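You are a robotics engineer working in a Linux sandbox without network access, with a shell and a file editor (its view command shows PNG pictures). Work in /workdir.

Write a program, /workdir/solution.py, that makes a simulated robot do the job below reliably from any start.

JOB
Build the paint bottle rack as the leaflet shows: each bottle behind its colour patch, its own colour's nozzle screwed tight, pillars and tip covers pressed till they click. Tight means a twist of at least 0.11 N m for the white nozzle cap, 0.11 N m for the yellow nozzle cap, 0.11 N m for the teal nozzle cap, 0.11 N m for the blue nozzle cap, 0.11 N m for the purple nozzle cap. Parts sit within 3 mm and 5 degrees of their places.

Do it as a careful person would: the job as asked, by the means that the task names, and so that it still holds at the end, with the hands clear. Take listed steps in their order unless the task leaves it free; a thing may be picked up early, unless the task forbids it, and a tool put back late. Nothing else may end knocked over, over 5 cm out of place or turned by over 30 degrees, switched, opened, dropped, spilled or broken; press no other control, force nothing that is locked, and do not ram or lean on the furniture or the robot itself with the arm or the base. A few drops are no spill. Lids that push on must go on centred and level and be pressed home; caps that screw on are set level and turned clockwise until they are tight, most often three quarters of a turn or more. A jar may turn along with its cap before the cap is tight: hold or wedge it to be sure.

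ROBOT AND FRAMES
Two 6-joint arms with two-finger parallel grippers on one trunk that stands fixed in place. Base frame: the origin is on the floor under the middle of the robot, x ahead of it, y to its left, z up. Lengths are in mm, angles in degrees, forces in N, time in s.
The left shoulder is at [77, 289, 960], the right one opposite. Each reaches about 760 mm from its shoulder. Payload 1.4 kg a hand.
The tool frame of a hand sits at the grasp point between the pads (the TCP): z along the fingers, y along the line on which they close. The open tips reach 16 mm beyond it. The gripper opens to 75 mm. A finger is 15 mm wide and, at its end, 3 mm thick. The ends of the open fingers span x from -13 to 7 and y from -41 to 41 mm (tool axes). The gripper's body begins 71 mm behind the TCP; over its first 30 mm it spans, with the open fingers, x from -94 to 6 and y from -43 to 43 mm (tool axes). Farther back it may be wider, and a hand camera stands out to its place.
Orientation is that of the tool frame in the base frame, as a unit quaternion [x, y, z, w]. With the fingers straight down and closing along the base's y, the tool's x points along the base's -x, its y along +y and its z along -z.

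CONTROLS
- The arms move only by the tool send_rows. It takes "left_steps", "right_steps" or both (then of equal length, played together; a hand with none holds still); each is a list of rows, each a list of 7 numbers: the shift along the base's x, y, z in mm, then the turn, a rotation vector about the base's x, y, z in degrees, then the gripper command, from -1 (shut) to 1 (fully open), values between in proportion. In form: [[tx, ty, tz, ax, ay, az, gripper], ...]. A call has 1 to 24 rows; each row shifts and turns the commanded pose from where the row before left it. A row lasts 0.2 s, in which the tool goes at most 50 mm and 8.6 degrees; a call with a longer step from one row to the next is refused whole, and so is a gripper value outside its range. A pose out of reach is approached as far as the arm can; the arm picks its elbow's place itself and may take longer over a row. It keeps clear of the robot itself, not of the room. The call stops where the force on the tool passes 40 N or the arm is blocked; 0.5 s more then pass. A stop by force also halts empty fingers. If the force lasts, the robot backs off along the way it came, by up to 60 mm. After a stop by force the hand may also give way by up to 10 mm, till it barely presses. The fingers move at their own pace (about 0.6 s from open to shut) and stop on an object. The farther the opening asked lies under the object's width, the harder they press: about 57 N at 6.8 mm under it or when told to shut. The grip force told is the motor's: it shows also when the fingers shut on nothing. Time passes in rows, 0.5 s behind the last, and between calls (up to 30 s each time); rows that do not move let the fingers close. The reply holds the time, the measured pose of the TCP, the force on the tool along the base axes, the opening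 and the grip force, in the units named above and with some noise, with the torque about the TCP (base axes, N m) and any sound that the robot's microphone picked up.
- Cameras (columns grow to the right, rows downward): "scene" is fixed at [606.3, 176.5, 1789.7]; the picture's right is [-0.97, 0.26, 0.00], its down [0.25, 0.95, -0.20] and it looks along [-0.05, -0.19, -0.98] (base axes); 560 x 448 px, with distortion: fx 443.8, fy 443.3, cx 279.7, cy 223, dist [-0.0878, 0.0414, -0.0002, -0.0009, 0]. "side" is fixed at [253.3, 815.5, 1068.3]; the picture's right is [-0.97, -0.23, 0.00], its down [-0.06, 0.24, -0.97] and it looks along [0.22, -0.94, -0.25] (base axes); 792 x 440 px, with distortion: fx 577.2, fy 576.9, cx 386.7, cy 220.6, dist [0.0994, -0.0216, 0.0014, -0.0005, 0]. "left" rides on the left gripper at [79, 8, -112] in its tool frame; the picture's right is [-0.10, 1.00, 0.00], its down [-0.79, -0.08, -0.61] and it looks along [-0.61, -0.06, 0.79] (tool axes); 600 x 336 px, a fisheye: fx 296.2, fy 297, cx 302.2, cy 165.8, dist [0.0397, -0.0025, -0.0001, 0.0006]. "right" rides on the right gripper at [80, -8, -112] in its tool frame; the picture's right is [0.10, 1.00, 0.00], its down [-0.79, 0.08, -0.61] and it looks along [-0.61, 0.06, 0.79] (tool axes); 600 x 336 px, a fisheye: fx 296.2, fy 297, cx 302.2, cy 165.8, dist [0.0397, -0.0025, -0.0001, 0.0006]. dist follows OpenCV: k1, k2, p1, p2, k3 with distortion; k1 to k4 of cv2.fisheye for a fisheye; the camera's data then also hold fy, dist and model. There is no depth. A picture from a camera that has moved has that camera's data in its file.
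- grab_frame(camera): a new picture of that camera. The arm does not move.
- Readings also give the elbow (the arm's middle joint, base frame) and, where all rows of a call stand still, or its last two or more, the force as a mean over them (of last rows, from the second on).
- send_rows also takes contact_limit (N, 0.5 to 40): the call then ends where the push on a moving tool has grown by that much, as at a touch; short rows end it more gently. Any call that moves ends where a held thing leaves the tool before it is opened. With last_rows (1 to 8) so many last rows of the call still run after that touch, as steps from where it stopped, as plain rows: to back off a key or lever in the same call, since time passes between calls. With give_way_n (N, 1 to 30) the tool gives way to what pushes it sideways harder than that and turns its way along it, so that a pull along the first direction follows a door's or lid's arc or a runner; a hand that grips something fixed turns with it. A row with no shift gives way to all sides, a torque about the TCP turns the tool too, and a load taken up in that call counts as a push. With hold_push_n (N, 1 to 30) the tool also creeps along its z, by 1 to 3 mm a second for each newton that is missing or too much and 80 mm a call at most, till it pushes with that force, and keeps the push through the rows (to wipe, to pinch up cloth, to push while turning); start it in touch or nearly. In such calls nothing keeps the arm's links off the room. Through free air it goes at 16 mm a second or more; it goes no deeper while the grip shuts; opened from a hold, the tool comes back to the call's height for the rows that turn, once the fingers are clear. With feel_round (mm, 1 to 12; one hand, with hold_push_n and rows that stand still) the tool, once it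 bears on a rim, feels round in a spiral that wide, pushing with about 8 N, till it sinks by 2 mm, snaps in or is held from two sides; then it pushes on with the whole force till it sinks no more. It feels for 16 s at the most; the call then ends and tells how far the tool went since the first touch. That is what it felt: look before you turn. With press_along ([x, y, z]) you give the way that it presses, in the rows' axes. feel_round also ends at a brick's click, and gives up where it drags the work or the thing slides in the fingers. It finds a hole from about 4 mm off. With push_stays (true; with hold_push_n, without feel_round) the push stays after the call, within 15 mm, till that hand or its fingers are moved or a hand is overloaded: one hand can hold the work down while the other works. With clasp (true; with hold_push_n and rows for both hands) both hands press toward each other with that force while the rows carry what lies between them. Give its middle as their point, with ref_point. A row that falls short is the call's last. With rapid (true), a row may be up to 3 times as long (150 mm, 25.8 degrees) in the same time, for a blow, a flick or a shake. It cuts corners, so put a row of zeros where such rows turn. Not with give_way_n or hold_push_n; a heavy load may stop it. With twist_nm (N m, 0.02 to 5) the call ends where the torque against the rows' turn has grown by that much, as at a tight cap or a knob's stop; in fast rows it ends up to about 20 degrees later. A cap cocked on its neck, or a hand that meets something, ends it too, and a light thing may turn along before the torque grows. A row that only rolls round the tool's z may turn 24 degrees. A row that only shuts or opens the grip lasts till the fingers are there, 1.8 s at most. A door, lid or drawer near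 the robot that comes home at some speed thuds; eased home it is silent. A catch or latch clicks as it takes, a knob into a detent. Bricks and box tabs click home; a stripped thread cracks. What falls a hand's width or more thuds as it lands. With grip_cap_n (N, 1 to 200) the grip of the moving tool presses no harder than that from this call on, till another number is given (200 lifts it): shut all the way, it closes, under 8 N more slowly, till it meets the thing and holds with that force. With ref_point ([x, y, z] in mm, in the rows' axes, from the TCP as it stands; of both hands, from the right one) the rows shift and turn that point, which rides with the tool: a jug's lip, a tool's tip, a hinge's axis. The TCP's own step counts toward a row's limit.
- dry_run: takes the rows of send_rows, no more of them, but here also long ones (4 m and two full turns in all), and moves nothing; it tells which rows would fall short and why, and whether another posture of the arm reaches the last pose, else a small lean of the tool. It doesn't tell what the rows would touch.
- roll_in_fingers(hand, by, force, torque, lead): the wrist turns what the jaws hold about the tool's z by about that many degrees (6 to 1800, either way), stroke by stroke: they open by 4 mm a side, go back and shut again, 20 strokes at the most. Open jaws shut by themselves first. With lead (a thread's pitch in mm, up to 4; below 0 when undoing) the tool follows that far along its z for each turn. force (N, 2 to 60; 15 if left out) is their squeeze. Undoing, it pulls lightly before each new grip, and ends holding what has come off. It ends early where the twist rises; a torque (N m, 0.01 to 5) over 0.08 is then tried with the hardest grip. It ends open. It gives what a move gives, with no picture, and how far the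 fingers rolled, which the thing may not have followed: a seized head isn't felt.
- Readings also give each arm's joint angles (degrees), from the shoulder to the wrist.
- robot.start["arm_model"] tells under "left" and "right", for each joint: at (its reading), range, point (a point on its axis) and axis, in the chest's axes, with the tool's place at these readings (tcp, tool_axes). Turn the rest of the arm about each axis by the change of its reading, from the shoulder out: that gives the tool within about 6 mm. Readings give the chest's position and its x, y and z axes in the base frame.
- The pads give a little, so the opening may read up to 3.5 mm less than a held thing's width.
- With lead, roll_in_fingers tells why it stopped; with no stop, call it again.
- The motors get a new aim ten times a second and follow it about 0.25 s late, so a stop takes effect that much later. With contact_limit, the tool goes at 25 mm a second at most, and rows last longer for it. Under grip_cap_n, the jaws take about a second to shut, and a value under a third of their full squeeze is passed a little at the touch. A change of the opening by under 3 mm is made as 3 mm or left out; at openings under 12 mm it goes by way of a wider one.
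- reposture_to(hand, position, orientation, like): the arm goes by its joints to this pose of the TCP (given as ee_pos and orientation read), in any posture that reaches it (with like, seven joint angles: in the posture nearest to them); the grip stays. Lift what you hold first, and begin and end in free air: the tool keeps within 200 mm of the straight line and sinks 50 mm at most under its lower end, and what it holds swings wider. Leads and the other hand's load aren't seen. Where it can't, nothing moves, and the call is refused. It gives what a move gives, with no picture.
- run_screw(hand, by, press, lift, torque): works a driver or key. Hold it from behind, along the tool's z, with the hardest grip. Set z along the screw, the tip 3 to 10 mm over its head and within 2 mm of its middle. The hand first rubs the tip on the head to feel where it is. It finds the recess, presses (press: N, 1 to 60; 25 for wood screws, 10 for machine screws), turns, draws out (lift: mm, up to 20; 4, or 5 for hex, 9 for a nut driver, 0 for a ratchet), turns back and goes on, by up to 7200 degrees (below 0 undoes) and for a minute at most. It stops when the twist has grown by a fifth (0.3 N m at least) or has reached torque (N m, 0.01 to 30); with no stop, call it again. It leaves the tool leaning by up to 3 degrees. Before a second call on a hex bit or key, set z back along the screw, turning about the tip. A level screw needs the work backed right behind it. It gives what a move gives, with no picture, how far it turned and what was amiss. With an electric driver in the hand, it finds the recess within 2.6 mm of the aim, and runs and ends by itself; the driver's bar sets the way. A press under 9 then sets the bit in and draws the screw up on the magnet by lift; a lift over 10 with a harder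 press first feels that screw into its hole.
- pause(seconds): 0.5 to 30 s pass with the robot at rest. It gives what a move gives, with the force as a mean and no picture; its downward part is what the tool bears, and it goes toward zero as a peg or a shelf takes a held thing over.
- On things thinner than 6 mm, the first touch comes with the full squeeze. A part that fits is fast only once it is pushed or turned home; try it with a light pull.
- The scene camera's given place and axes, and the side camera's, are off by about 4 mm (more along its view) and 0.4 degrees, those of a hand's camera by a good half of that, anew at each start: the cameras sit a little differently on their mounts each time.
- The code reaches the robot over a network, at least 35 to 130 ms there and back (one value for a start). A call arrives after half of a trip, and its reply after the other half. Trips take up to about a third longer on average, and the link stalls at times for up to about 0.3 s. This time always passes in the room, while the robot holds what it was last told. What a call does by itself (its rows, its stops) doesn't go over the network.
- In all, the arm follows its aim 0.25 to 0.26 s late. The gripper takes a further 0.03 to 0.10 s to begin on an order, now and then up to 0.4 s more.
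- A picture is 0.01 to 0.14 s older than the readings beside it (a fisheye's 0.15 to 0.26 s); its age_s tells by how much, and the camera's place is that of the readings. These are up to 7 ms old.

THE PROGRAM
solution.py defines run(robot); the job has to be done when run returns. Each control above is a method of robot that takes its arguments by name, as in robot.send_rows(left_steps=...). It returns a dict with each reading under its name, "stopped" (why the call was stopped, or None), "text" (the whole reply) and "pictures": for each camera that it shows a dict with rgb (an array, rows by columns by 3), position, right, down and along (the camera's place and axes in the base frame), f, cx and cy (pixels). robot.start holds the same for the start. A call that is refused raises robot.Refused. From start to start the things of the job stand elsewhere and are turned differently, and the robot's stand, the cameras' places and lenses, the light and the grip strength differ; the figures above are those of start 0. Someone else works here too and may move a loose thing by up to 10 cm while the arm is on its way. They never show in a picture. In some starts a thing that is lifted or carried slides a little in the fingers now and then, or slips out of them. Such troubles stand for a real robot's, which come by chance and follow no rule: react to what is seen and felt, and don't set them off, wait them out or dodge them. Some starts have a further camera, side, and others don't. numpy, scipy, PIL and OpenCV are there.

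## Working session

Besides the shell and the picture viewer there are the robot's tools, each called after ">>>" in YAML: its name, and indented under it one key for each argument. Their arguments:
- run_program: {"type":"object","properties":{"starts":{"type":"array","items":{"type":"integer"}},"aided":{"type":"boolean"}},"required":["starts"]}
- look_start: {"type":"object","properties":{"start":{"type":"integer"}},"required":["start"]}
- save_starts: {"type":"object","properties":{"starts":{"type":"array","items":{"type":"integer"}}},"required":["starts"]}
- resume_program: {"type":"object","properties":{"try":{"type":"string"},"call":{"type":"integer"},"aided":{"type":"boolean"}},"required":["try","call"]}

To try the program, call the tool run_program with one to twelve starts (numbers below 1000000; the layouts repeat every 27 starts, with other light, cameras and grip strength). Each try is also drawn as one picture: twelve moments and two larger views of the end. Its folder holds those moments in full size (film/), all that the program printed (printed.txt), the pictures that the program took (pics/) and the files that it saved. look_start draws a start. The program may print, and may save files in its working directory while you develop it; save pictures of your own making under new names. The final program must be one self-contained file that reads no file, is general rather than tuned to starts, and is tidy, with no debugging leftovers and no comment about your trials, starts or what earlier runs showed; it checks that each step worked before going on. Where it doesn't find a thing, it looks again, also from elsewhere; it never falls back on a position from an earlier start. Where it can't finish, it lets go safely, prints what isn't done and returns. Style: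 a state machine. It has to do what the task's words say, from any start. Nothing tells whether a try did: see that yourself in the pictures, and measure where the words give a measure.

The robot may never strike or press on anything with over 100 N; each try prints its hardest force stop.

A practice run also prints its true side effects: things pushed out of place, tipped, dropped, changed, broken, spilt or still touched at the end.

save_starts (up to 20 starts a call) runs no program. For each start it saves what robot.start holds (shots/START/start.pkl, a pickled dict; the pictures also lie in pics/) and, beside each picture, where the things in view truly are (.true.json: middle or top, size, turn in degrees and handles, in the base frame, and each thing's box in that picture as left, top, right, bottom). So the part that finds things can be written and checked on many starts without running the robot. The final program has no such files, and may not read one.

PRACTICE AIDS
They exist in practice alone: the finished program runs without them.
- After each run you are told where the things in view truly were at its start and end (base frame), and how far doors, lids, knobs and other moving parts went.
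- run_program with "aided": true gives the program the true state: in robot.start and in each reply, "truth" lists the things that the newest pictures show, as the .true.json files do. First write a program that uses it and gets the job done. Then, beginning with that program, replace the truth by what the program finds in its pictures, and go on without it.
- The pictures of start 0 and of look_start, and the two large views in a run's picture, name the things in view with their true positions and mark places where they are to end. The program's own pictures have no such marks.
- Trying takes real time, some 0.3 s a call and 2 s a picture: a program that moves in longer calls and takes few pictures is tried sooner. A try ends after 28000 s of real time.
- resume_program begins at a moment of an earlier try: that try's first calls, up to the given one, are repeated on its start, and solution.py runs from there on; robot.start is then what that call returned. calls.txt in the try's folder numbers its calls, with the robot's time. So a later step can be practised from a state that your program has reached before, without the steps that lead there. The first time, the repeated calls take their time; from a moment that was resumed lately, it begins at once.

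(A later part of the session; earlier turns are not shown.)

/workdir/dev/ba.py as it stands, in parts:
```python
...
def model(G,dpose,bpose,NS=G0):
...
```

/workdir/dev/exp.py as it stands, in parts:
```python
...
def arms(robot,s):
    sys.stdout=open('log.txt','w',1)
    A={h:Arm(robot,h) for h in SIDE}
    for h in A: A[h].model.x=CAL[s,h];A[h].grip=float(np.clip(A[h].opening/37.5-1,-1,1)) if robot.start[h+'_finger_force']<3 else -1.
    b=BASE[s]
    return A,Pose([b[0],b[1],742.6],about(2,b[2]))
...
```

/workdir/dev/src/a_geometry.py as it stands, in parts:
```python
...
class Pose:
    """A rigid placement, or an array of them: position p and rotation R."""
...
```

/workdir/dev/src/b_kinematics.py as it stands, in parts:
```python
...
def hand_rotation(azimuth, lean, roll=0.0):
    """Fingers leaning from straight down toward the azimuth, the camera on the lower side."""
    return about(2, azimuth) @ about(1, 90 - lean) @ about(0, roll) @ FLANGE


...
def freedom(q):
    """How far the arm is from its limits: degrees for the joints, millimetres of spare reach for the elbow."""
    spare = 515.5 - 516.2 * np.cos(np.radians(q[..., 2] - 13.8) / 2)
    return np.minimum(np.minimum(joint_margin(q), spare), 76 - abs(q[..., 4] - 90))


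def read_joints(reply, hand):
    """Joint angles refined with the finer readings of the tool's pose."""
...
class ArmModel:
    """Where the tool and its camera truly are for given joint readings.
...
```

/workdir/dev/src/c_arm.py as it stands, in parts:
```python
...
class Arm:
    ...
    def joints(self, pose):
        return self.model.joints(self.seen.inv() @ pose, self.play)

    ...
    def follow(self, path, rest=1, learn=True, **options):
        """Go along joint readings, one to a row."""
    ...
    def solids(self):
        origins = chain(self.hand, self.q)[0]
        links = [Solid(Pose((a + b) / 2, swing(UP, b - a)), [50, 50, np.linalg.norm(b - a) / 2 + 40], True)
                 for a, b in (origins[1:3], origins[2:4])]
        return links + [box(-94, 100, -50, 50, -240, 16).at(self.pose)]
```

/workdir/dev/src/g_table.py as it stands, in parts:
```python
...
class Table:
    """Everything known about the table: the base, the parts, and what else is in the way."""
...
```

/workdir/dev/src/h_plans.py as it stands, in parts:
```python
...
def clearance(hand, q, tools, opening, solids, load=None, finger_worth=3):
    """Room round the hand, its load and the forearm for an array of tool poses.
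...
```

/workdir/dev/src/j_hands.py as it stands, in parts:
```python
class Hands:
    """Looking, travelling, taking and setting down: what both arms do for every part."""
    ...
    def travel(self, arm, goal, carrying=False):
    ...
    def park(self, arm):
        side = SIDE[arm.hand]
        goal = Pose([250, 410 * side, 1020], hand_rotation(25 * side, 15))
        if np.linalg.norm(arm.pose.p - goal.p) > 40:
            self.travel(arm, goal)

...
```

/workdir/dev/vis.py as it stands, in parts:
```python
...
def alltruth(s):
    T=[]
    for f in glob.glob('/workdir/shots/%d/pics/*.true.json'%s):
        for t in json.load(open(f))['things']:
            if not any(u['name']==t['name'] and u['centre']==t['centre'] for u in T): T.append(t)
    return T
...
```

View /workdir/dev/v/m.png

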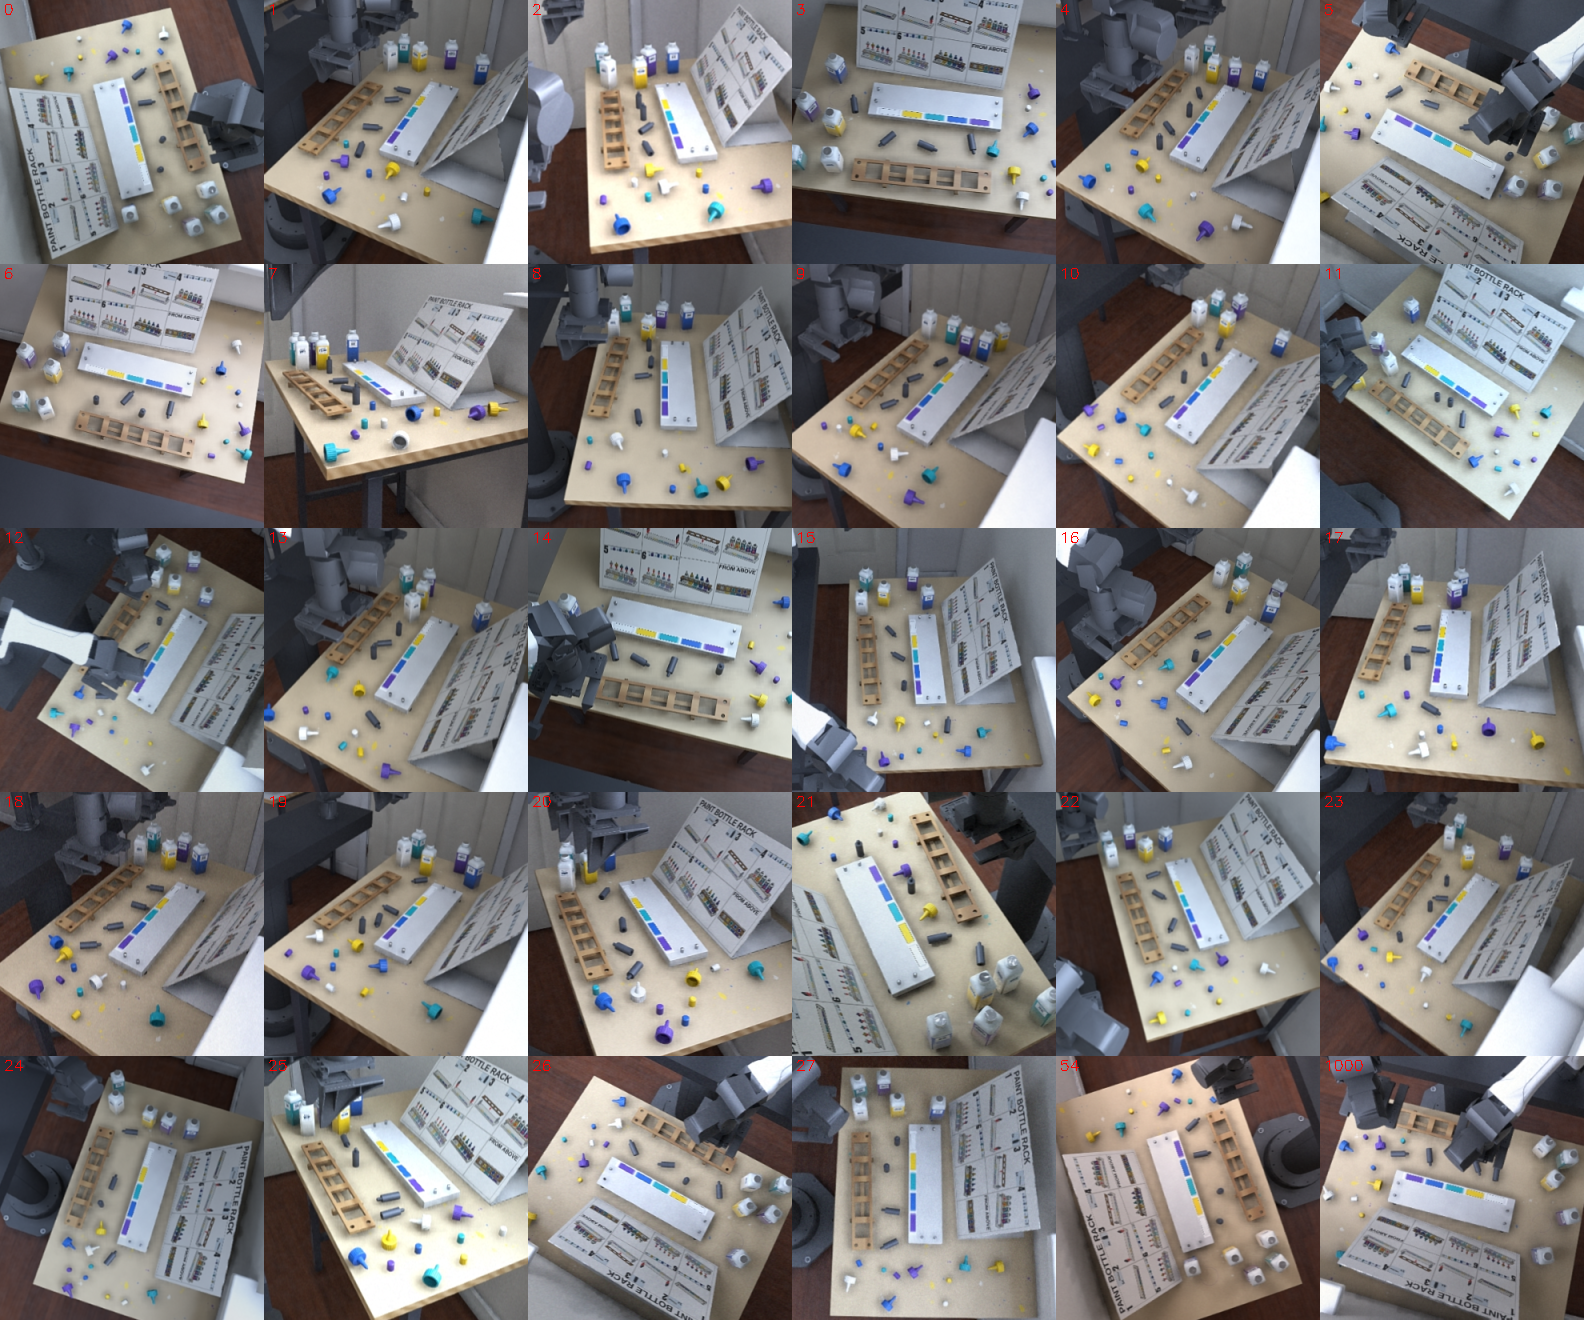

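```bash
cd /workdir; mkdir -p dev/old; cp -r dev/src dev/old/src1; cat > dev/col.py <<'E'
exec(open('/workdir/dev/exp.py').read())
def viewpoint(arm,target,az,lean,dist,solids):
    best=None
    g=np.array(list(itertools.product((0,-12,12,-24,24),(0,-8,8,16,24),(0,-35,35,70))),float)
    g=g[np.argsort(((g/[12,8,35])**2).sum(1),kind='stable')]
    R=hand_rotation(az+g[:,0],lean+g[:,1]);ray=hand_rotation(az+g[:,0],lean+g[:,1]+28)[...,2]
    tools=Pose(target-ray*(dist+g[:,2:])-R@arm.model.nominal_mount.p,R)
    q=arm.model.joints(tools);ok=(freedom(q)>6)&(clearance(arm.hand,q,tools,75,solids,None,1)>=25)
    return (tools[ok.argmax()],g[ok.argmax()]) if ok.any() else (None,None)
SURVEY=[(-150,-40,0,-10,330),(-90,-120,65,10,330),(-20,20,25,30,330),(30,-260,45,15,330),(60,-300,0,5,320),(-130,-280,-45,10,320),(-130,-300,0,-10,300),(-60,-60,-15,20,350)]
def room(B):
    tb=Table(B);tb.fixtures+=[box(140,900,100,600,0,835),box(140,900,-600,600,0,790)];return tb
def guess(s):
    d=[t for t in alltruth(s) if t['name']=='rack deck'][0]['centre'];return Pose([d[0]+198,d[1],742.6])
def plan(a,B,S):
    m=-SIDE[a.hand]
    yield viewpoint(a,np.array([520,-30*m,730]),20*m,15,420,S)
    for dx,dy,az,lean,d in SURVEY: yield viewpoint(a,np.array([B.p[0]+dx,B.p[1]+dy*m,730]),az*m,lean,d+(40 if m<0 else 0),S)
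def run(robot):
    import os
    s=int(os.getcwd().split('start')[-1]);sys.stdout=open('log.txt','w',1)
    H=Hands(robot);B=guess(s);H.table=room(B);out=[]
    def grab(a,cam):
        r=robot.grab_frame(camera=cam)
        out.append(dict(cam=cam,pic=r['pictures'][cam],arms={b.hand:dict(q=read_joints(r,b.hand),command=b.command.copy(),play=b.play.copy(),opening=b.opening,F=r[b.hand+'_wrist_force'],M=r[b.hand+'_moment']) for b in H.arms},t=r['time_s']))
    for a in H.arms: H.park(a)
    grab(None,'scene')
    for a in H.arms[::-1]:
        for k,(p,g) in enumerate(plan(a,B,H.table.solids())):
            if p is None: print('none',a.hand,k);continue
            try: H.travel(a,p)
            except Trouble as e: print(a.hand,k,e);continue
            grab(a,a.hand)
            if k in(1,3,6):
                for w in (1,-1):
                    a.follow([a.q+w*np.array([1,-1.5,-1.5,2,2,2])*(1,1,1,(-1)**k,1,1)],rest=2);grab(a,a.hand)
        H.park(a)
    grab(None,'scene')
    pickle.dump(out,open('views.pkl','wb'))
if __name__=='__main__' and len(sys.argv)>1 and sys.argv[1]=='t':
    class FA:
        def __init__(s,h): s.hand=h;s.model=ArmModel(h)
    for bx in (475,560,645):
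        B=Pose([bx,0,742.6]);S=room(B).solids()
        for h in SIDE:
            print(bx,h,[None if p is None else (p.p.astype(int).tolist(),g.astype(int).tolist()) for p,g in plan(FA(h),B,S)])
E
python3 dev/col.py t; echo "exec(open('/workdir/dev/col.py').read())" > solution.py; df -h /workdir | tail -1; du -sh runs
```

```text
475 left [([347, 84, 949], [0, 0, 0]), ([280, 32, 924], [0, 0, -35]), ([323, 234, 924], [0, 0, 0]), ([253, 65, 887], [0, 0, 35]), ([395, 358, 912], [0, 0, 0]), ([427, 292, 926], [0, 0, 0]), ([262, 186, 916], [0, 0, 0]), ([298, 292, 928], [0, 0, 0]), ([246, 6, 912], [0, 0, 0])]
475 right [([347, -84, 949], [0, 0, 0]), ([281, -32, 919], [0, 0, 0]), ([333, -212, 893], [0, 0, 0]), ([311, -38, 847], [0, 0, 0]), ([415, -338, 883], [0, 0, 0]), ([449, -292, 893], [0, 0, 0]), ([280, -204, 885], [0, 0, 0]), ([311, -292, 890], [0, 0, 0]), ([275, -14, 885], [0, 0, 0])]
560 left [([347, 84, 949], [0, 0, 0]), ([323, 32, 947], [0, 8, 0]), ([408, 234, 924], [0, 0, 0]), ([338, 65, 887], [0, 0, 35]), ([480, 358, 912], [0, 0, 0]), ([531, 292, 897], [0, 0, -35]), ([347, 186, 916], [0, 0, 0]), ([383, 292, 928], [0, 0, 0]), ([331, 6, 912], [0, 0, 0])]
560 right [([347, -84, 949], [0, 0, 0]), ([340, -32, 911], [0, 8, 0]), ([418, -212, 893], [0, 0, 0]), ([396, -38, 847], [0, 0, 0]), ([500, -338, 883], [0, 0, 0]), ([534, -292, 893], [0, 0, 0]), ([365, -204, 885], [0, 0, 0]), ([396, -292, 890], [0, 0, 0]), ([360, -14, 885], [0, 0, 0])]
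645 left [([347, 84, 949], [0, 0, 0]), ([378, 32, 933], [0, 16, 0]), ([493, 234, 924], [0, 0, 0]), ([423, 65, 887], [0, 0, 35]), ([549, 375, 890], [0, 8, 0]), ([548, 292, 936], [0, 8, 35]), ([432, 186, 916], [0, 0, 0]), ([441, 292, 920], [0, 8, 0]), ([416, 6, 912], [0, 0, 0])]
645 right [([347, -84, 949], [0, 0, 0]), ([401, -32, 900], [0, 16, 0]), ([503, -212, 893], [0, 0, 0]), ([481, -38, 847], [0, 0, 0]), ([571, -353, 865], [0, 8, 0]), ([577, -292, 863], [0, 16, 0]), ([450, -204, 885], [0, 0, 0]), ([459, -292, 884], [0, 8, 0]), ([445, -14, 885], [0, 0, 0])]
/dev/vda        252G  2.4G   79G   3% /
674M	runs
```

>>> run_program:
  starts: [0,1,2,3,4,5,6,7,8,9,10,11]

```text
start 0: the program crashed; ended at 5 s after 3 calls; force stops 0; side effects: none; picture: runs/024_start0/film.png
truly, at the start (base frame, mm): rack deck middle [399.0, -4.0, 738.0], turned -87.0 degrees; white square bottle middle [388.0, 232.0, 774.0], turned -173.0 degrees; yellow square bottle middle [498.0, 247.0, 774.0], turned -83.0 degrees; teal square bottle middle [382.0, 304.0, 774.0], turned -69.0 degrees; blue square bottle middle [617.0, 241.0, 774.0], turned -90.0 degrees; purple square bottle middle [456.0, 319.0, 774.0], turned -175.0 degrees; rack pillar middle [499.0, 143.0, 747.0], turned -108.0 degrees; rack pillar middle [470.0, 59.0, 747.0], turned -108.0 degrees; rack pillar middle [483.0, -65.0, 729.0], turned 173.0 degrees; rack pillar middle [480.0, -162.0, 729.0], turned -154.0 degrees; white nozzle cap middle [371.0, -273.0, 735.0], turned -102.0 degrees; white tip cover middle [638.0, -320.0, 729.0], turned -123.0 degrees; yellow nozzle cap middle [777.0, -221.0, 735.0], turned -168.0 degrees; yellow tip cover middle [648.0, -258.0, 729.0], turned -108.0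 degrees; teal nozzle cap middle [695.0, -210.0, 735.0], turned 81.0 degrees; teal tip cover middle [467.0, -232.0, 729.0], turned -112.0 degrees
truly, at the end (base frame, mm): rack deck middle [399.0, -4.0, 738.0], turned -87.0 degrees; white square bottle middle [388.0, 232.0, 774.0], turned -173.0 degrees; yellow square bottle middle [498.0, 247.0, 774.0], turned -83.0 degrees; teal square bottle middle [382.0, 304.0, 774.0], turned -69.0 degrees; blue square bottle middle [617.0, 241.0, 774.0], turned -90.0 degrees; purple square bottle middle [456.0, 319.0, 774.0], turned -175.0 degrees; rack pillar middle [499.0, 143.0, 747.0], turned -108.0 degrees; rack pillar middle [470.0, 59.0, 747.0], turned -108.0 degrees; rack pillar middle [483.0, -65.0, 729.0], turned 173.0 degrees; rack pillar middle [480.0, -162.0, 729.0], turned -154.0 degrees; white nozzle cap middle [371.0, -273.0, 735.0], turned -102.0 degrees; white tip cover middle [638.0, -320.0, 729.0], turned -123.0 degrees; yellow nozzle cap middle [777.0, -221.0, 735.0], turned -168.0 degrees; yellow tip cover middle [648.0, -258.0, 729.0], turned -108.0 degrees; teal nozzle cap middle [695.0, -210.0, 735.0], turned 81.0 degrees; teal tip cover middle [467.0, -232.0, 729.0], turned -112.0 degrees
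Traceback (most recent call last):
  File "<string>", line 27, in run
  File "<string>", line 25, in grab
  File "/workdir/dev/src/b_kinematics.py", line 84, in read_joints
    q = np.array(reply[hand + "_joint angles"], float)[[0, 1, 3, 4, 5, 6]]
                 ~~~~~^^^^^^^^^^^^^^^^^^^^^^^^
KeyError: 'left_joint angles'

start 1: the program crashed; ended at 7 s after 3 calls; force stops 0; side effects: none; picture: runs/024_start1/film.png
truly, at the start (base frame, mm): rack deck middle [279.0, -17.0, 738.0], turned -91.0 degrees; white square bottle middle [269.0, 293.0, 774.0], turned -124.0 degrees; yellow square bottle middle [360.0, 334.0, 774.0], turned -119.0 degrees; teal square bottle middle [287.0, 365.0, 774.0], turned -70.0 degrees; blue square bottle middle [568.0, 347.0, 774.0], turned -67.0 degrees; purple square bottle middle [449.0, 396.0, 774.0], turned -153.0 degrees; rack pillar middle [367.0, 177.0, 729.0], turned -175.0 degrees; rack pillar middle [366.0, 118.0, 729.0], turned 33.0 degrees; rack pillar middle [373.0, -25.0, 729.0], turned 20.0 degrees; rack pillar middle [384.0, -114.0, 729.0], turned 105.0 degrees; white nozzle cap middle [549.0, -288.0, 735.0], turned -132.0 degrees; white tip cover middle [547.0, -206.0, 727.0], turned -74.0 degrees; yellow nozzle cap middle [491.0, -161.0, 735.0], turned -90.0 degrees; yellow tip cover middle [587.0, -169.0, 729.0], turned -89.0 degrees; teal nozzle cap middle [717.0, -187.0, 735.0], turned 9.0 degrees; teal tip cover middle [344.0, -117.0, 729.0], turned -76.0 degrees
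truly, at the end (base frame, mm): rack deck middle [279.0, -17.0, 738.0], turned -91.0 degrees; white square bottle middle [269.0, 293.0, 774.0], turned -124.0 degrees; yellow square bottle middle [360.0, 334.0, 774.0], turned -119.0 degrees; teal square bottle middle [287.0, 365.0, 774.0], turned -70.0 degrees; blue square bottle middle [568.0, 347.0, 774.0], turned -67.0 degrees; purple square bottle middle [449.0, 396.0, 774.0], turned -153.0 degrees; rack pillar middle [367.0, 177.0, 729.0], turned -175.0 degrees; rack pillar middle [366.0, 118.0, 729.0], turned 33.0 degrees; rack pillar middle [373.0, -25.0, 729.0], turned 20.0 degrees; rack pillar middle [384.0, -114.0, 729.0], turned 105.0 degrees; white nozzle cap middle [549.0, -288.0, 735.0], turned -132.0 degrees; white tip cover middle [547.0, -206.0, 727.0], turned -74.0 degrees; yellow nozzle cap middle [491.0, -161.0, 735.0], turned -90.0 degrees; yellow tip cover middle [587.0, -169.0, 729.0], turned -89.0 degrees; teal nozzle cap middle [717.0, -187.0, 735.0], turned 9.0 degrees; teal tip cover middle [344.0, -117.0, 729.0], turned -76.0 degrees
Traceback (most recent call last):
  File "<string>", line 27, in run
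  File "<string>", line 25, in grab
  File "/workdir/dev/src/b_kinematics.py", line 84, in read_joints
    q = np.array(reply[hand + "_joint angles"], float)[[0, 1, 3, 4, 5, 6]]
                 ~~~~~^^^^^^^^^^^^^^^^^^^^^^^^
KeyError: 'left_joint angles'

start 2: the program crashed; ended at 5 s after 3 calls; force stops 0; side effects: none; picture: runs/024_start2/film.png
truly, at the start (base frame, mm): rack deck middle [443.0, 11.0, 738.0], turned -91.0 degrees; white square bottle middle [447.0, 251.0, 774.0], turned 137.0 degrees; yellow square bottle middle [543.0, 232.0, 774.0], turned -84.0 degrees; teal square bottle middle [433.0, 356.0, 774.0], turned -102.0 degrees; blue square bottle middle [662.0, 313.0, 774.0], turned -86.0 degrees; purple square bottle middle [582.0, 308.0, 774.0], turned -149.0 degrees; rack pillar middle [524.0, 110.0, 747.0], turned -86.0 degrees; rack pillar middle [529.0, 48.0, 747.0], turned -73.0 degrees; rack pillar middle [532.0, -5.0, 729.0], turned 41.0 degrees; rack pillar middle [520.0, -88.0, 729.0], turned 102.0 degrees; white nozzle cap middle [547.0, -238.0, 735.0], turned 9.0 degrees; white tip cover middle [474.0, -209.0, 729.0], turned -56.0 degrees; yellow nozzle cap middle [525.0, -181.0, 735.0], turned 1.0 degrees; yellow tip cover middle [623.0, -203.0, 729.0], turned -58.0 degrees; teal nozzle cap middle [620.0, -334.0, 735.0], turned -130.0 degrees; teal tip cover middle [498.0, -258.0, 729.0], turned -88.0 degrees
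truly, at the end (base frame, mm): rack deck middle [443.0, 11.0, 738.0], turned -91.0 degrees; white square bottle middle [447.0, 251.0, 774.0], turned 137.0 degrees; yellow square bottle middle [543.0, 232.0, 774.0], turned -84.0 degrees; teal square bottle middle [433.0, 356.0, 774.0], turned -102.0 degrees; blue square bottle middle [662.0, 313.0, 774.0], turned -86.0 degrees; purple square bottle middle [582.0, 308.0, 774.0], turned -149.0 degrees; rack pillar middle [524.0, 110.0, 747.0], turned -86.0 degrees; rack pillar middle [529.0, 48.0, 747.0], turned -73.0 degrees; rack pillar middle [532.0, -5.0, 729.0], turned 41.0 degrees; rack pillar middle [520.0, -88.0, 729.0], turned 102.0 degrees; white nozzle cap middle [547.0, -238.0, 735.0], turned 9.0 degrees; white tip cover middle [474.0, -209.0, 729.0], turned -56.0 degrees; yellow nozzle cap middle [525.0, -181.0, 735.0], turned 1.0 degrees; yellow tip cover middle [623.0, -203.0, 729.0], turned -58.0 degrees; teal nozzle cap middle [620.0, -334.0, 735.0], turned -130.0 degrees; teal tip cover middle [498.0, -258.0, 729.0], turned -88.0 degrees
Traceback (most recent call last):
  File "<string>", line 27, in run
  File "<string>", line 25, in grab
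  File "/workdir/dev/src/b_kinematics.py", line 84, in read_joints
    q = np.array(reply[hand + "_joint angles"], float)[[0, 1, 3, 4, 5, 6]]
                 ~~~~~^^^^^^^^^^^^^^^^^^^^^^^^
KeyError: 'left_joint angles'

start 3: the program crashed; ended at 5 s after 3 calls; force stops 0; side effects: none; picture: runs/024_start3/film.png
truly, at the start (base frame, mm): rack deck middle [334.0, 34.0, 738.0], turned -88.0 degrees; white square bottle middle [339.0, 258.0, 774.0], turned -84.0 degrees; yellow square bottle middle [438.0, 275.0, 774.0], turned 79.0 degrees; teal square bottle middle [332.0, 354.0, 774.0], turned -88.0 degrees; blue square bottle middle [597.0, 302.0, 774.0], turned -112.0 degrees; purple square bottle middle [473.0, 351.0, 774.0], turned -120.0 degrees; rack pillar middle [516.0, 242.0, 729.0], turned 18.0 degrees; rack pillar middle [422.0, 138.0, 729.0], turned 140.0 degrees; rack pillar middle [417.0, 28.0, 729.0], turned -107.0 degrees; rack pillar middle [437.0, -86.0, 729.0], turned -165.0 degrees; white nozzle cap middle [300.0, -220.0, 735.0], turned 176.0 degrees; white tip cover middle [561.0, -229.0, 729.0], turned -58.0 degrees; yellow nozzle cap middle [362.0, -198.0, 735.0], turned 180.0 degrees; yellow tip cover middle [574.0, -324.0, 729.0], turned -113.0 degrees; teal nozzle cap middle [435.0, -143.0, 735.0], turned -13.0 degrees; teal tip cover middle [369.0, -274.0, 729.0], turned -122.0 degrees
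truly, at the end (base frame, mm): rack deck middle [334.0, 34.0, 738.0], turned -88.0 degrees; white square bottle middle [339.0, 258.0, 774.0], turned -84.0 degrees; yellow square bottle middle [438.0, 275.0, 774.0], turned 79.0 degrees; teal square bottle middle [332.0, 354.0, 774.0], turned -88.0 degrees; blue square bottle middle [597.0, 302.0, 774.0], turned -112.0 degrees; purple square bottle middle [473.0, 351.0, 774.0], turned -120.0 degrees; rack pillar middle [516.0, 242.0, 729.0], turned 18.0 degrees; rack pillar middle [422.0, 138.0, 729.0], turned 140.0 degrees; rack pillar middle [417.0, 28.0, 729.0], turned -107.0 degrees; rack pillar middle [437.0, -86.0, 729.0], turned -165.0 degrees; white nozzle cap middle [300.0, -220.0, 735.0], turned 176.0 degrees; white tip cover middle [561.0, -229.0, 729.0], turned -58.0 degrees; yellow nozzle cap middle [362.0, -198.0, 735.0], turned 180.0 degrees; yellow tip cover middle [574.0, -324.0, 729.0], turned -113.0 degrees; teal nozzle cap middle [435.0, -143.0, 735.0], turned -13.0 degrees; teal tip cover middle [369.0, -274.0, 729.0], turned -122.0 degrees
Traceback (most recent call last):
  File "<string>", line 27, in run
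  File "<string>", line 25, in grab
  File "/workdir/dev/src/b_kinematics.py", line 84, in read_joints
    q = np.array(reply[hand + "_joint angles"], float)[[0, 1, 3, 4, 5, 6]]
                 ~~~~~^^^^^^^^^^^^^^^^^^^^^^^^
KeyError: 'left_joint angles'

start 4: the program crashed; ended at 6 s after 3 calls; force stops 0; side effects: none; picture: runs/024_start4/film.png
truly, at the start (base frame, mm): rack deck middle [289.0, -27.0, 738.0], turned -87.0 degrees; white square bottle middle [293.0, 188.0, 774.0], turned 87.0 degrees; yellow square bottle middle [382.0, 175.0, 774.0], turned -177.0 degrees; teal square bottle middle [317.0, 282.0, 774.0], turned 105.0 degrees; blue square bottle middle [530.0, 219.0, 774.0], turned -90.0 degrees; purple square bottle middle [446.0, 191.0, 774.0], turned -62.0 degrees; rack pillar middle [380.0, 77.0, 729.0], turned -55.0 degrees; rack pillar middle [397.0, -26.0, 747.0], turned -77.0 degrees; rack pillar middle [382.0, -113.0, 729.0], turned -33.0 degrees; rack pillar middle [391.0, -184.0, 747.0], turned -81.0 degrees; white nozzle cap middle [670.0, -298.0, 735.0], turned 8.0 degrees; white tip cover middle [543.0, -283.0, 729.0], turned -100.0 degrees; yellow nozzle cap middle [393.0, -259.0, 735.0], turned 87.0 degrees; yellow tip cover middle [446.0, -280.0, 729.0], turned -83.0 degrees; teal nozzle cap middle [485.0, -381.0, 735.0], turned -20.0 degrees; teal tip cover middle [319.0, -315.0, 729.0], turned -76.0 degrees
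truly, at the end (base frame, mm): rack deck middle [289.0, -27.0, 738.0], turned -87.0 degrees; white square bottle middle [293.0, 188.0, 774.0], turned 87.0 degrees; yellow square bottle middle [382.0, 175.0, 774.0], turned -177.0 degrees; teal square bottle middle [317.0, 282.0, 774.0], turned 105.0 degrees; blue square bottle middle [530.0, 219.0, 774.0], turned -90.0 degrees; purple square bottle middle [446.0, 191.0, 774.0], turned -62.0 degrees; rack pillar middle [380.0, 77.0, 729.0], turned -55.0 degrees; rack pillar middle [397.0, -26.0, 747.0], turned -77.0 degrees; rack pillar middle [382.0, -113.0, 729.0], turned -33.0 degrees; rack pillar middle [391.0, -184.0, 747.0], turned -81.0 degrees; white nozzle cap middle [670.0, -298.0, 735.0], turned 8.0 degrees; white tip cover middle [543.0, -283.0, 729.0], turned -100.0 degrees; yellow nozzle cap middle [393.0, -259.0, 735.0], turned 87.0 degrees; yellow tip cover middle [446.0, -280.0, 729.0], turned -83.0 degrees; teal nozzle cap middle [485.0, -381.0, 735.0], turned -20.0 degrees; teal tip cover middle [319.0, -315.0, 729.0], turned -76.0 degrees
Traceback (most recent call last):
  File "<string>", line 27, in run
  File "<string>", line 25, in grab
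  File "/workdir/dev/src/b_kinematics.py", line 84, in read_joints
    q = np.array(reply[hand + "_joint angles"], float)[[0, 1, 3, 4, 5, 6]]
                 ~~~~~^^^^^^^^^^^^^^^^^^^^^^^^
KeyError: 'left_joint angles'

start 5: the program crashed; ended at 6 s after 3 calls; force stops 0; side effects: none; picture: runs/024_start5/film.png
truly, at the start (base frame, mm): rack deck middle [298.0, 9.0, 738.0], turned -90.0 degrees; white square bottle middle [273.0, 245.0, 774.0], turned -90.0 degrees; yellow square bottle middle [370.0, 282.0, 774.0], turned -127.0 degrees; teal square bottle middle [274.0, 328.0, 774.0], turned 122.0 degrees; blue square bottle middle [475.0, 240.0, 774.0], turned -92.0 degrees; purple square bottle middle [443.0, 322.0, 774.0], turned -75.0 degrees; rack pillar middle [404.0, 196.0, 747.0], turned -113.0 degrees; rack pillar middle [377.0, 65.0, 729.0], turned -59.0 degrees; rack pillar middle [367.0, -62.0, 729.0], turned -82.0 degrees; rack pillar middle [384.0, -169.0, 729.0], turned -30.0 degrees; white nozzle cap middle [452.0, -328.0, 735.0], turned 105.0 degrees; white tip cover middle [363.0, -238.0, 729.0], turned -110.0 degrees; yellow nozzle cap middle [718.0, -197.0, 735.0], turned -117.0 degrees; yellow tip cover middle [491.0, -263.0, 729.0], turned -66.0 degrees; teal nozzle cap middle [555.0, -299.0, 735.0], turned -166.0 degrees; teal tip cover middle [369.0, -325.0, 729.0], turned -108.0 degrees
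truly, at the end (base frame, mm): rack deck middle [298.0, 9.0, 738.0], turned -90.0 degrees; white square bottle middle [273.0, 245.0, 774.0], turned -90.0 degrees; yellow square bottle middle [370.0, 282.0, 774.0], turned -127.0 degrees; teal square bottle middle [274.0, 328.0, 774.0], turned 122.0 degrees; blue square bottle middle [475.0, 240.0, 774.0], turned -92.0 degrees; purple square bottle middle [443.0, 322.0, 774.0], turned -75.0 degrees; rack pillar middle [404.0, 196.0, 747.0], turned -113.0 degrees; rack pillar middle [377.0, 65.0, 729.0], turned -59.0 degrees; rack pillar middle [367.0, -62.0, 729.0], turned -82.0 degrees; rack pillar middle [384.0, -169.0, 729.0], turned -30.0 degrees; white nozzle cap middle [452.0, -328.0, 735.0], turned 105.0 degrees; white tip cover middle [363.0, -238.0, 729.0], turned -110.0 degrees; yellow nozzle cap middle [718.0, -197.0, 735.0], turned -117.0 degrees; yellow tip cover middle [491.0, -263.0, 729.0], turned -66.0 degrees; teal nozzle cap middle [555.0, -299.0, 735.0], turned -166.0 degrees; teal tip cover middle [369.0, -325.0, 729.0], turned -108.0 degrees
Traceback (most recent call last):
  File "<string>", line 27, in run
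  File "<string>", line 25, in grab
  File "/workdir/dev/src/b_kinematics.py", line 84, in read_joints
    q = np.array(reply[hand + "_joint angles"], float)[[0, 1, 3, 4, 5, 6]]
                 ~~~~~^^^^^^^^^^^^^^^^^^^^^^^^
KeyError: 'left_joint angles'

start 6: the program crashed; ended at 4 s after 3 calls; force stops 0; side effects: none; picture: runs/024_start6/film.png
truly, at the start (base frame, mm): rack deck middle [331.0, -68.0, 738.0], turned -90.0 degrees; white square bottle middle [332.0, 201.0, 774.0], turned 125.0 degrees; yellow square bottle middle [450.0, 213.0, 774.0], turned -104.0 degrees; teal square bottle middle [335.0, 276.0, 774.0], turned -73.0 degrees; blue square bottle middle [542.0, 212.0, 774.0], turned -104.0 degrees; purple square bottle middle [479.0, 303.0, 774.0], turned -110.0 degrees; rack pillar middle [401.0, 67.0, 747.0], turned -59.0 degrees; rack pillar middle [439.0, -23.0, 729.0], turned -28.0 degrees; rack pillar middle [397.0, -74.0, 747.0], turned -102.0 degrees; rack pillar middle [430.0, -154.0, 729.0], turned 178.0 degrees; white nozzle cap middle [683.0, -323.0, 735.0], turned -155.0 degrees; white tip cover middle [498.0, -358.0, 729.0], turned -126.0 degrees; yellow nozzle cap middle [423.0, -255.0, 735.0], turned 5.0 degrees; yellow tip cover middle [549.0, -237.0, 727.0], turned -23.0 degrees; teal nozzle cap middle [355.0, -385.0, 735.0], turned 75.0 degrees; teal tip cover middle [377.0, -335.0, 729.0], turned -79.0 degrees
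truly, at the end (base frame, mm): rack deck middle [331.0, -68.0, 738.0], turned -90.0 degrees; white square bottle middle [332.0, 201.0, 774.0], turned 125.0 degrees; yellow square bottle middle [450.0, 213.0, 774.0], turned -104.0 degrees; teal square bottle middle [335.0, 276.0, 774.0], turned -73.0 degrees; blue square bottle middle [542.0, 212.0, 774.0], turned -104.0 degrees; purple square bottle middle [479.0, 303.0, 774.0], turned -110.0 degrees; rack pillar middle [401.0, 67.0, 747.0], turned -59.0 degrees; rack pillar middle [439.0, -23.0, 729.0], turned -28.0 degrees; rack pillar middle [397.0, -74.0, 747.0], turned -102.0 degrees; rack pillar middle [430.0, -154.0, 729.0], turned 178.0 degrees; white nozzle cap middle [683.0, -323.0, 735.0], turned -155.0 degrees; white tip cover middle [498.0, -358.0, 729.0], turned -126.0 degrees; yellow nozzle cap middle [423.0, -255.0, 735.0], turned 5.0 degrees; yellow tip cover middle [549.0, -237.0, 727.0], turned -23.0 degrees; teal nozzle cap middle [355.0, -385.0, 735.0], turned 75.0 degrees; teal tip cover middle [377.0, -335.0, 729.0], turned -79.0 degrees
Traceback (most recent call last):
  File "<string>", line 27, in run
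  File "<string>", line 25, in grab
  File "/workdir/dev/src/b_kinematics.py", line 84, in read_joints
    q = np.array(reply[hand + "_joint angles"], float)[[0, 1, 3, 4, 5, 6]]
                 ~~~~~^^^^^^^^^^^^^^^^^^^^^^^^
KeyError: 'left_joint angles'

start 7: the program crashed; ended at 4 s after 3 calls; force stops 0; side effects: none; picture: runs/024_start7/film.png
truly, at the start (base frame, mm): rack deck middle [387.0, -56.0, 738.0], turned -85.0 degrees; white square bottle middle [417.0, 189.0, 774.0], turned 173.0 degrees; yellow square bottle middle [482.0, 184.0, 774.0], turned -101.0 degrees; teal square bottle middle [415.0, 267.0, 774.0], turned -87.0 degrees; blue square bottle middle [605.0, 242.0, 774.0], turned -102.0 degrees; purple square bottle middle [475.0, 247.0, 774.0], turned -89.0 degrees; rack pillar middle [486.0, 125.0, 747.0], turned -118.0 degrees; rack pillar middle [478.0, 12.0, 729.0], turned 167.0 degrees; rack pillar middle [486.0, -70.0, 729.0], turned -53.0 degrees; rack pillar middle [471.0, -150.0, 747.0], turned -102.0 degrees; white nozzle cap middle [473.0, -379.0, 735.0], turned 56.0 degrees; white tip cover middle [476.0, -297.0, 729.0], turned -92.0 degrees; yellow nozzle cap middle [738.0, -337.0, 735.0], turned -26.0 degrees; yellow tip cover middle [611.0, -283.0, 729.0], turned -83.0 degrees; teal nozzle cap middle [347.0, -390.0, 735.0], turned -4.0 degrees; teal tip cover middle [438.0, -285.0, 729.0], turned -109.0 degrees
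truly, at the end (base frame, mm): rack deck middle [387.0, -56.0, 738.0], turned -85.0 degrees; white square bottle middle [417.0, 189.0, 774.0], turned 173.0 degrees; yellow square bottle middle [482.0, 184.0, 774.0], turned -101.0 degrees; teal square bottle middle [415.0, 267.0, 774.0], turned -87.0 degrees; blue square bottle middle [605.0, 242.0, 774.0], turned -102.0 degrees; purple square bottle middle [475.0, 247.0, 774.0], turned -89.0 degrees; rack pillar middle [486.0, 125.0, 747.0], turned -118.0 degrees; rack pillar middle [478.0, 12.0, 729.0], turned 167.0 degrees; rack pillar middle [486.0, -70.0, 729.0], turned -53.0 degrees; rack pillar middle [471.0, -150.0, 747.0], turned -102.0 degrees; white nozzle cap middle [473.0, -379.0, 735.0], turned 56.0 degrees; white tip cover middle [476.0, -297.0, 729.0], turned -92.0 degrees; yellow nozzle cap middle [738.0, -337.0, 735.0], turned -26.0 degrees; yellow tip cover middle [611.0, -283.0, 729.0], turned -83.0 degrees; teal nozzle cap middle [347.0, -390.0, 735.0], turned -4.0 degrees; teal tip cover middle [438.0, -285.0, 729.0], turned -109.0 degrees
Traceback (most recent call last):
  File "<string>", line 27, in run
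  File "<string>", line 25, in grab
  File "/workdir/dev/src/b_kinematics.py", line 84, in read_joints
    q = np.array(reply[hand + "_joint angles"], float)[[0, 1, 3, 4, 5, 6]]
                 ~~~~~^^^^^^^^^^^^^^^^^^^^^^^^
KeyError: 'left_joint angles'

start 8: the program crashed; ended at 5 s after 3 calls; force stops 0; side effects: none; picture: runs/024_start8/film.png
truly, at the start (base frame, mm): rack deck middle [385.0, -58.0, 738.0], turned -96.0 degrees; white square bottle middle [370.0, 156.0, 774.0], turned -87.0 degrees; yellow square bottle middle [491.0, 130.0, 774.0], turned -114.0 degrees; teal square bottle middle [404.0, 248.0, 774.0], turned -78.0 degrees; blue square bottle middle [626.0, 212.0, 774.0], turned -74.0 degrees; purple square bottle middle [537.0, 215.0, 774.0], turned -100.0 degrees; rack pillar middle [495.0, 72.0, 747.0], turned -72.0 degrees; rack pillar middle [504.0, 7.0, 729.0], turned 88.0 degrees; rack pillar middle [483.0, -61.0, 729.0], turned 11.0 degrees; rack pillar middle [476.0, -227.0, 729.0], turned -81.0 degrees; white nozzle cap middle [430.0, -312.0, 735.0], turned -61.0 degrees; white tip cover middle [546.0, -334.0, 729.0], turned -106.0 degrees; yellow nozzle cap middle [687.0, -406.0, 735.0], turned 41.0 degrees; yellow tip cover middle [588.0, -372.0, 727.0], turned 109.0 degrees; teal nozzle cap middle [625.0, -423.0, 735.0], turned 102.0 degrees; teal tip cover middle [356.0, -303.0, 729.0], turned -57.0 degrees
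truly, at the end (base frame, mm): rack deck middle [385.0, -58.0, 738.0], turned -96.0 degrees; white square bottle middle [370.0, 156.0, 774.0], turned -87.0 degrees; yellow square bottle middle [491.0, 130.0, 774.0], turned -114.0 degrees; teal square bottle middle [404.0, 248.0, 774.0], turned -78.0 degrees; blue square bottle middle [626.0, 212.0, 774.0], turned -74.0 degrees; purple square bottle middle [537.0, 215.0, 774.0], turned -100.0 degrees; rack pillar middle [495.0, 72.0, 747.0], turned -72.0 degrees; rack pillar middle [504.0, 7.0, 729.0], turned 88.0 degrees; rack pillar middle [483.0, -61.0, 729.0], turned 11.0 degrees; rack pillar middle [476.0, -227.0, 729.0], turned -81.0 degrees; white nozzle cap middle [430.0, -312.0, 735.0], turned -61.0 degrees; white tip cover middle [546.0, -334.0, 729.0], turned -106.0 degrees; yellow nozzle cap middle [687.0, -406.0, 735.0], turned 41.0 degrees; yellow tip cover middle [588.0, -372.0, 727.0], turned 109.0 degrees; teal nozzle cap middle [625.0, -423.0, 735.0], turned 102.0 degrees; teal tip cover middle [356.0, -303.0, 729.0], turned -57.0 degrees
Traceback (most recent call last):
  File "<string>", line 27, in run
  File "<string>", line 25, in grab
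  File "/workdir/dev/src/b_kinematics.py", line 84, in read_joints
    q = np.array(reply[hand + "_joint angles"], float)[[0, 1, 3, 4, 5, 6]]
                 ~~~~~^^^^^^^^^^^^^^^^^^^^^^^^
KeyError: 'left_joint angles'

start 9: the program crashed; ended at 6 s after 3 calls; force stops 0; side effects: none; picture: runs/024_start9/film.png
truly, at the start (base frame, mm): rack deck middle [390.0, 59.0, 738.0], turned -89.0 degrees; white square bottle middle [372.0, 301.0, 774.0], turned -5.0 degrees; yellow square bottle middle [602.0, 378.0, 774.0], turned -123.0 degrees; teal square bottle middle [456.0, 321.0, 774.0], turned -81.0 degrees; blue square bottle middle [582.0, 303.0, 774.0], turned -88.0 degrees; purple square bottle middle [522.0, 293.0, 774.0], turned -81.0 degrees; rack pillar middle [486.0, 190.0, 729.0], turned -108.0 degrees; rack pillar middle [464.0, 86.0, 729.0], turned 64.0 degrees; rack pillar middle [479.0, 10.0, 747.0], turned -102.0 degrees; rack pillar middle [467.0, -46.0, 729.0], turned 64.0 degrees; white nozzle cap middle [590.0, -170.0, 735.0], turned 40.0 degrees; white tip cover middle [415.0, -197.0, 729.0], turned -100.0 degrees; yellow nozzle cap middle [472.0, -180.0, 735.0], turned -1.0 degrees; yellow tip cover middle [481.0, -135.0, 727.0], turned 98.0 degrees; teal nozzle cap middle [682.0, -168.0, 735.0], turned 84.0 degrees; teal tip cover middle [417.0, -158.0, 729.0], turned -98.0 degrees
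truly, at the end (base frame, mm): rack deck middle [390.0, 59.0, 738.0], turned -89.0 degrees; white square bottle middle [372.0, 301.0, 774.0], turned -5.0 degrees; yellow square bottle middle [602.0, 378.0, 774.0], turned -123.0 degrees; teal square bottle middle [456.0, 321.0, 774.0], turned -81.0 degrees; blue square bottle middle [582.0, 303.0, 774.0], turned -88.0 degrees; purple square bottle middle [522.0, 293.0, 774.0], turned -81.0 degrees; rack pillar middle [486.0, 190.0, 729.0], turned -108.0 degrees; rack pillar middle [464.0, 86.0, 729.0], turned 64.0 degrees; rack pillar middle [479.0, 10.0, 747.0], turned -102.0 degrees; rack pillar middle [467.0, -46.0, 729.0], turned 64.0 degrees; white nozzle cap middle [590.0, -170.0, 735.0], turned 40.0 degrees; white tip cover middle [415.0, -197.0, 729.0], turned -100.0 degrees; yellow nozzle cap middle [472.0, -180.0, 735.0], turned -1.0 degrees; yellow tip cover middle [481.0, -135.0, 727.0], turned 98.0 degrees; teal nozzle cap middle [682.0, -168.0, 735.0], turned 84.0 degrees; teal tip cover middle [417.0, -158.0, 729.0], turned -98.0 degrees
Traceback (most recent call last):
  File "<string>", line 27, in run
  File "<string>", line 25, in grab
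  File "/workdir/dev/src/b_kinematics.py", line 84, in read_joints
    q = np.array(reply[hand + "_joint angles"], float)[[0, 1, 3, 4, 5, 6]]
                 ~~~~~^^^^^^^^^^^^^^^^^^^^^^^^
KeyError: 'left_joint angles'

start 10: the program crashed; ended at 5 s after 3 calls; force stops 0; side effects: none; picture: runs/024_start10/film.png
truly, at the start (base frame, mm): rack deck middle [450.0, 70.0, 738.0], turned -90.0 degrees; white square bottle middle [422.0, 290.0, 774.0], turned -104.0 degrees; yellow square bottle middle [524.0, 304.0, 774.0], turned -97.0 degrees; teal square bottle middle [444.0, 370.0, 774.0], turned -83.0 degrees; blue square bottle middle [702.0, 338.0, 774.0], turned -83.0 degrees; purple square bottle middle [512.0, 401.0, 774.0], turned -105.0 degrees; rack pillar middle [540.0, 238.0, 729.0], turned -73.0 degrees; rack pillar middle [533.0, 164.0, 729.0], turned 128.0 degrees; rack pillar middle [532.0, 55.0, 747.0], turned -102.0 degrees; rack pillar middle [541.0, -36.0, 729.0], turned 80.0 degrees; white nozzle cap middle [747.0, -222.0, 735.0], turned 177.0 degrees; white tip cover middle [692.0, -226.0, 729.0], turned -121.0 degrees; yellow nozzle cap middle [474.0, -282.0, 735.0], turned -170.0 degrees; yellow tip cover middle [610.0, -278.0, 729.0], turned -74.0 degrees; teal nozzle cap middle [541.0, -151.0, 735.0], turned -179.0 degrees; teal tip cover middle [610.0, -197.0, 729.0], turned -93.0 degrees
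truly, at the end (base frame, mm): rack deck middle [450.0, 70.0, 738.0], turned -90.0 degrees; white square bottle middle [422.0, 290.0, 774.0], turned -104.0 degrees; yellow square bottle middle [524.0, 304.0, 774.0], turned -97.0 degrees; teal square bottle middle [444.0, 370.0, 774.0], turned -83.0 degrees; blue square bottle middle [702.0, 338.0, 774.0], turned -83.0 degrees; purple square bottle middle [512.0, 401.0, 774.0], turned -105.0 degrees; rack pillar middle [540.0, 238.0, 729.0], turned -73.0 degrees; rack pillar middle [533.0, 164.0, 729.0], turned 128.0 degrees; rack pillar middle [532.0, 55.0, 747.0], turned -102.0 degrees; rack pillar middle [541.0, -36.0, 729.0], turned 80.0 degrees; white nozzle cap middle [747.0, -222.0, 735.0], turned 177.0 degrees; white tip cover middle [692.0, -226.0, 729.0], turned -121.0 degrees; yellow nozzle cap middle [474.0, -282.0, 735.0], turned -170.0 degrees; yellow tip cover middle [610.0, -278.0, 729.0], turned -74.0 degrees; teal nozzle cap middle [541.0, -151.0, 735.0], turned -179.0 degrees; teal tip cover middle [610.0, -197.0, 729.0], turned -93.0 degrees
Traceback (most recent call last):
  File "<string>", line 27, in run
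  File "<string>", line 25, in grab
  File "/workdir/dev/src/b_kinematics.py", line 84, in read_joints
    q = np.array(reply[hand + "_joint angles"], float)[[0, 1, 3, 4, 5, 6]]
                 ~~~~~^^^^^^^^^^^^^^^^^^^^^^^^
KeyError: 'left_joint angles'

start 11: the program crashed; ended at 6 s after 3 calls; force stops 0; side effects: none; picture: runs/024_start11/film.png
truly, at the start (base frame, mm): rack deck middle [450.0, -80.0, 738.0], turned -90.0 degrees; white square bottle middle [527.0, 93.0, 774.0], turned -102.0 degrees; yellow square bottle middle [426.0, 141.0, 774.0], turned -123.0 degrees; teal square bottle middle [440.0, 213.0, 774.0], turned 43.0 degrees; blue square bottle middle [728.0, 167.0, 774.0], turned 84.0 degrees; purple square bottle middle [558.0, 168.0, 774.0], turned -62.0 degrees; rack pillar middle [530.0, 29.0, 729.0], turned 19.0 degrees; rack pillar middle [535.0, -89.0, 747.0], turned -90.0 degrees; rack pillar middle [545.0, -131.0, 747.0], turned -92.0 degrees; rack pillar middle [529.0, -189.0, 729.0], turned 31.0 degrees; white nozzle cap middle [434.0, -418.0, 735.0], turned 159.0 degrees; white tip cover middle [505.0, -327.0, 729.0], turned -114.0 degrees; yellow nozzle cap middle [639.0, -309.0, 735.0], turned -127.0 degrees; yellow tip cover middle [620.0, -392.0, 727.0], turned -60.0 degrees; teal nozzle cap middle [703.0, -382.0, 735.0], turned -4.0 degrees; teal tip cover middle [467.0, -357.0, 727.0], turned 113.0 degrees
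truly, at the end (base frame, mm): rack deck middle [450.0, -80.0, 738.0], turned -90.0 degrees; white square bottle middle [527.0, 93.0, 774.0], turned -102.0 degrees; yellow square bottle middle [426.0, 141.0, 774.0], turned -123.0 degrees; teal square bottle middle [440.0, 213.0, 774.0], turned 43.0 degrees; blue square bottle middle [728.0, 167.0, 774.0], turned 84.0 degrees; purple square bottle middle [558.0, 168.0, 774.0], turned -62.0 degrees; rack pillar middle [530.0, 29.0, 729.0], turned 19.0 degrees; rack pillar middle [535.0, -89.0, 747.0], turned -90.0 degrees; rack pillar middle [545.0, -131.0, 747.0], turned -92.0 degrees; rack pillar middle [529.0, -189.0, 729.0], turned 31.0 degrees; white nozzle cap middle [434.0, -418.0, 735.0], turned 159.0 degrees; white tip cover middle [505.0, -327.0, 729.0], turned -114.0 degrees; yellow nozzle cap middle [639.0, -309.0, 735.0], turned -127.0 degrees; yellow tip cover middle [620.0, -392.0, 727.0], turned -60.0 degrees; teal nozzle cap middle [703.0, -382.0, 735.0], turned -4.0 degrees; teal tip cover middle [467.0, -357.0, 727.0], turned 113.0 degrees
Traceback (most recent call last):
  File "<string>", line 27, in run
  File "<string>", line 25, in grab
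  File "/workdir/dev/src/b_kinematics.py", line 84, in read_joints
    q = np.array(reply[hand + "_joint angles"], float)[[0, 1, 3, 4, 5, 6]]
                 ~~~~~^^^^^^^^^^^^^^^^^^^^^^^^
KeyError: 'left_joint angles'
```

```bash
cd /workdir; rm -rf runs/024_*; sed -i "s/q=read_joints(r,b.hand)/q=b.q.copy()/; s/F=r\[b.hand+'_wrist_force'\],M=r\[b.hand+'_moment'\]/F=b.reply[b.hand+'_wrist_force'],M=b.reply[b.hand+'_moment']/; s/,t=r\['time_s'\]/,t=r.get('time_s')/" dev/col.py; grep -n "out.append" dev/col.py
```

```text
25:        out.append(dict(cam=cam,pic=r['pictures'][cam],arms={b.hand:dict(q=b.q.copy(),command=b.command.copy(),play=b.play.copy(),opening=b.opening,F=b.reply[b.hand+'_wrist_force'],M=b.reply[b.hand+'_moment']) for b in H.arms},t=r.get('time_s')))
```

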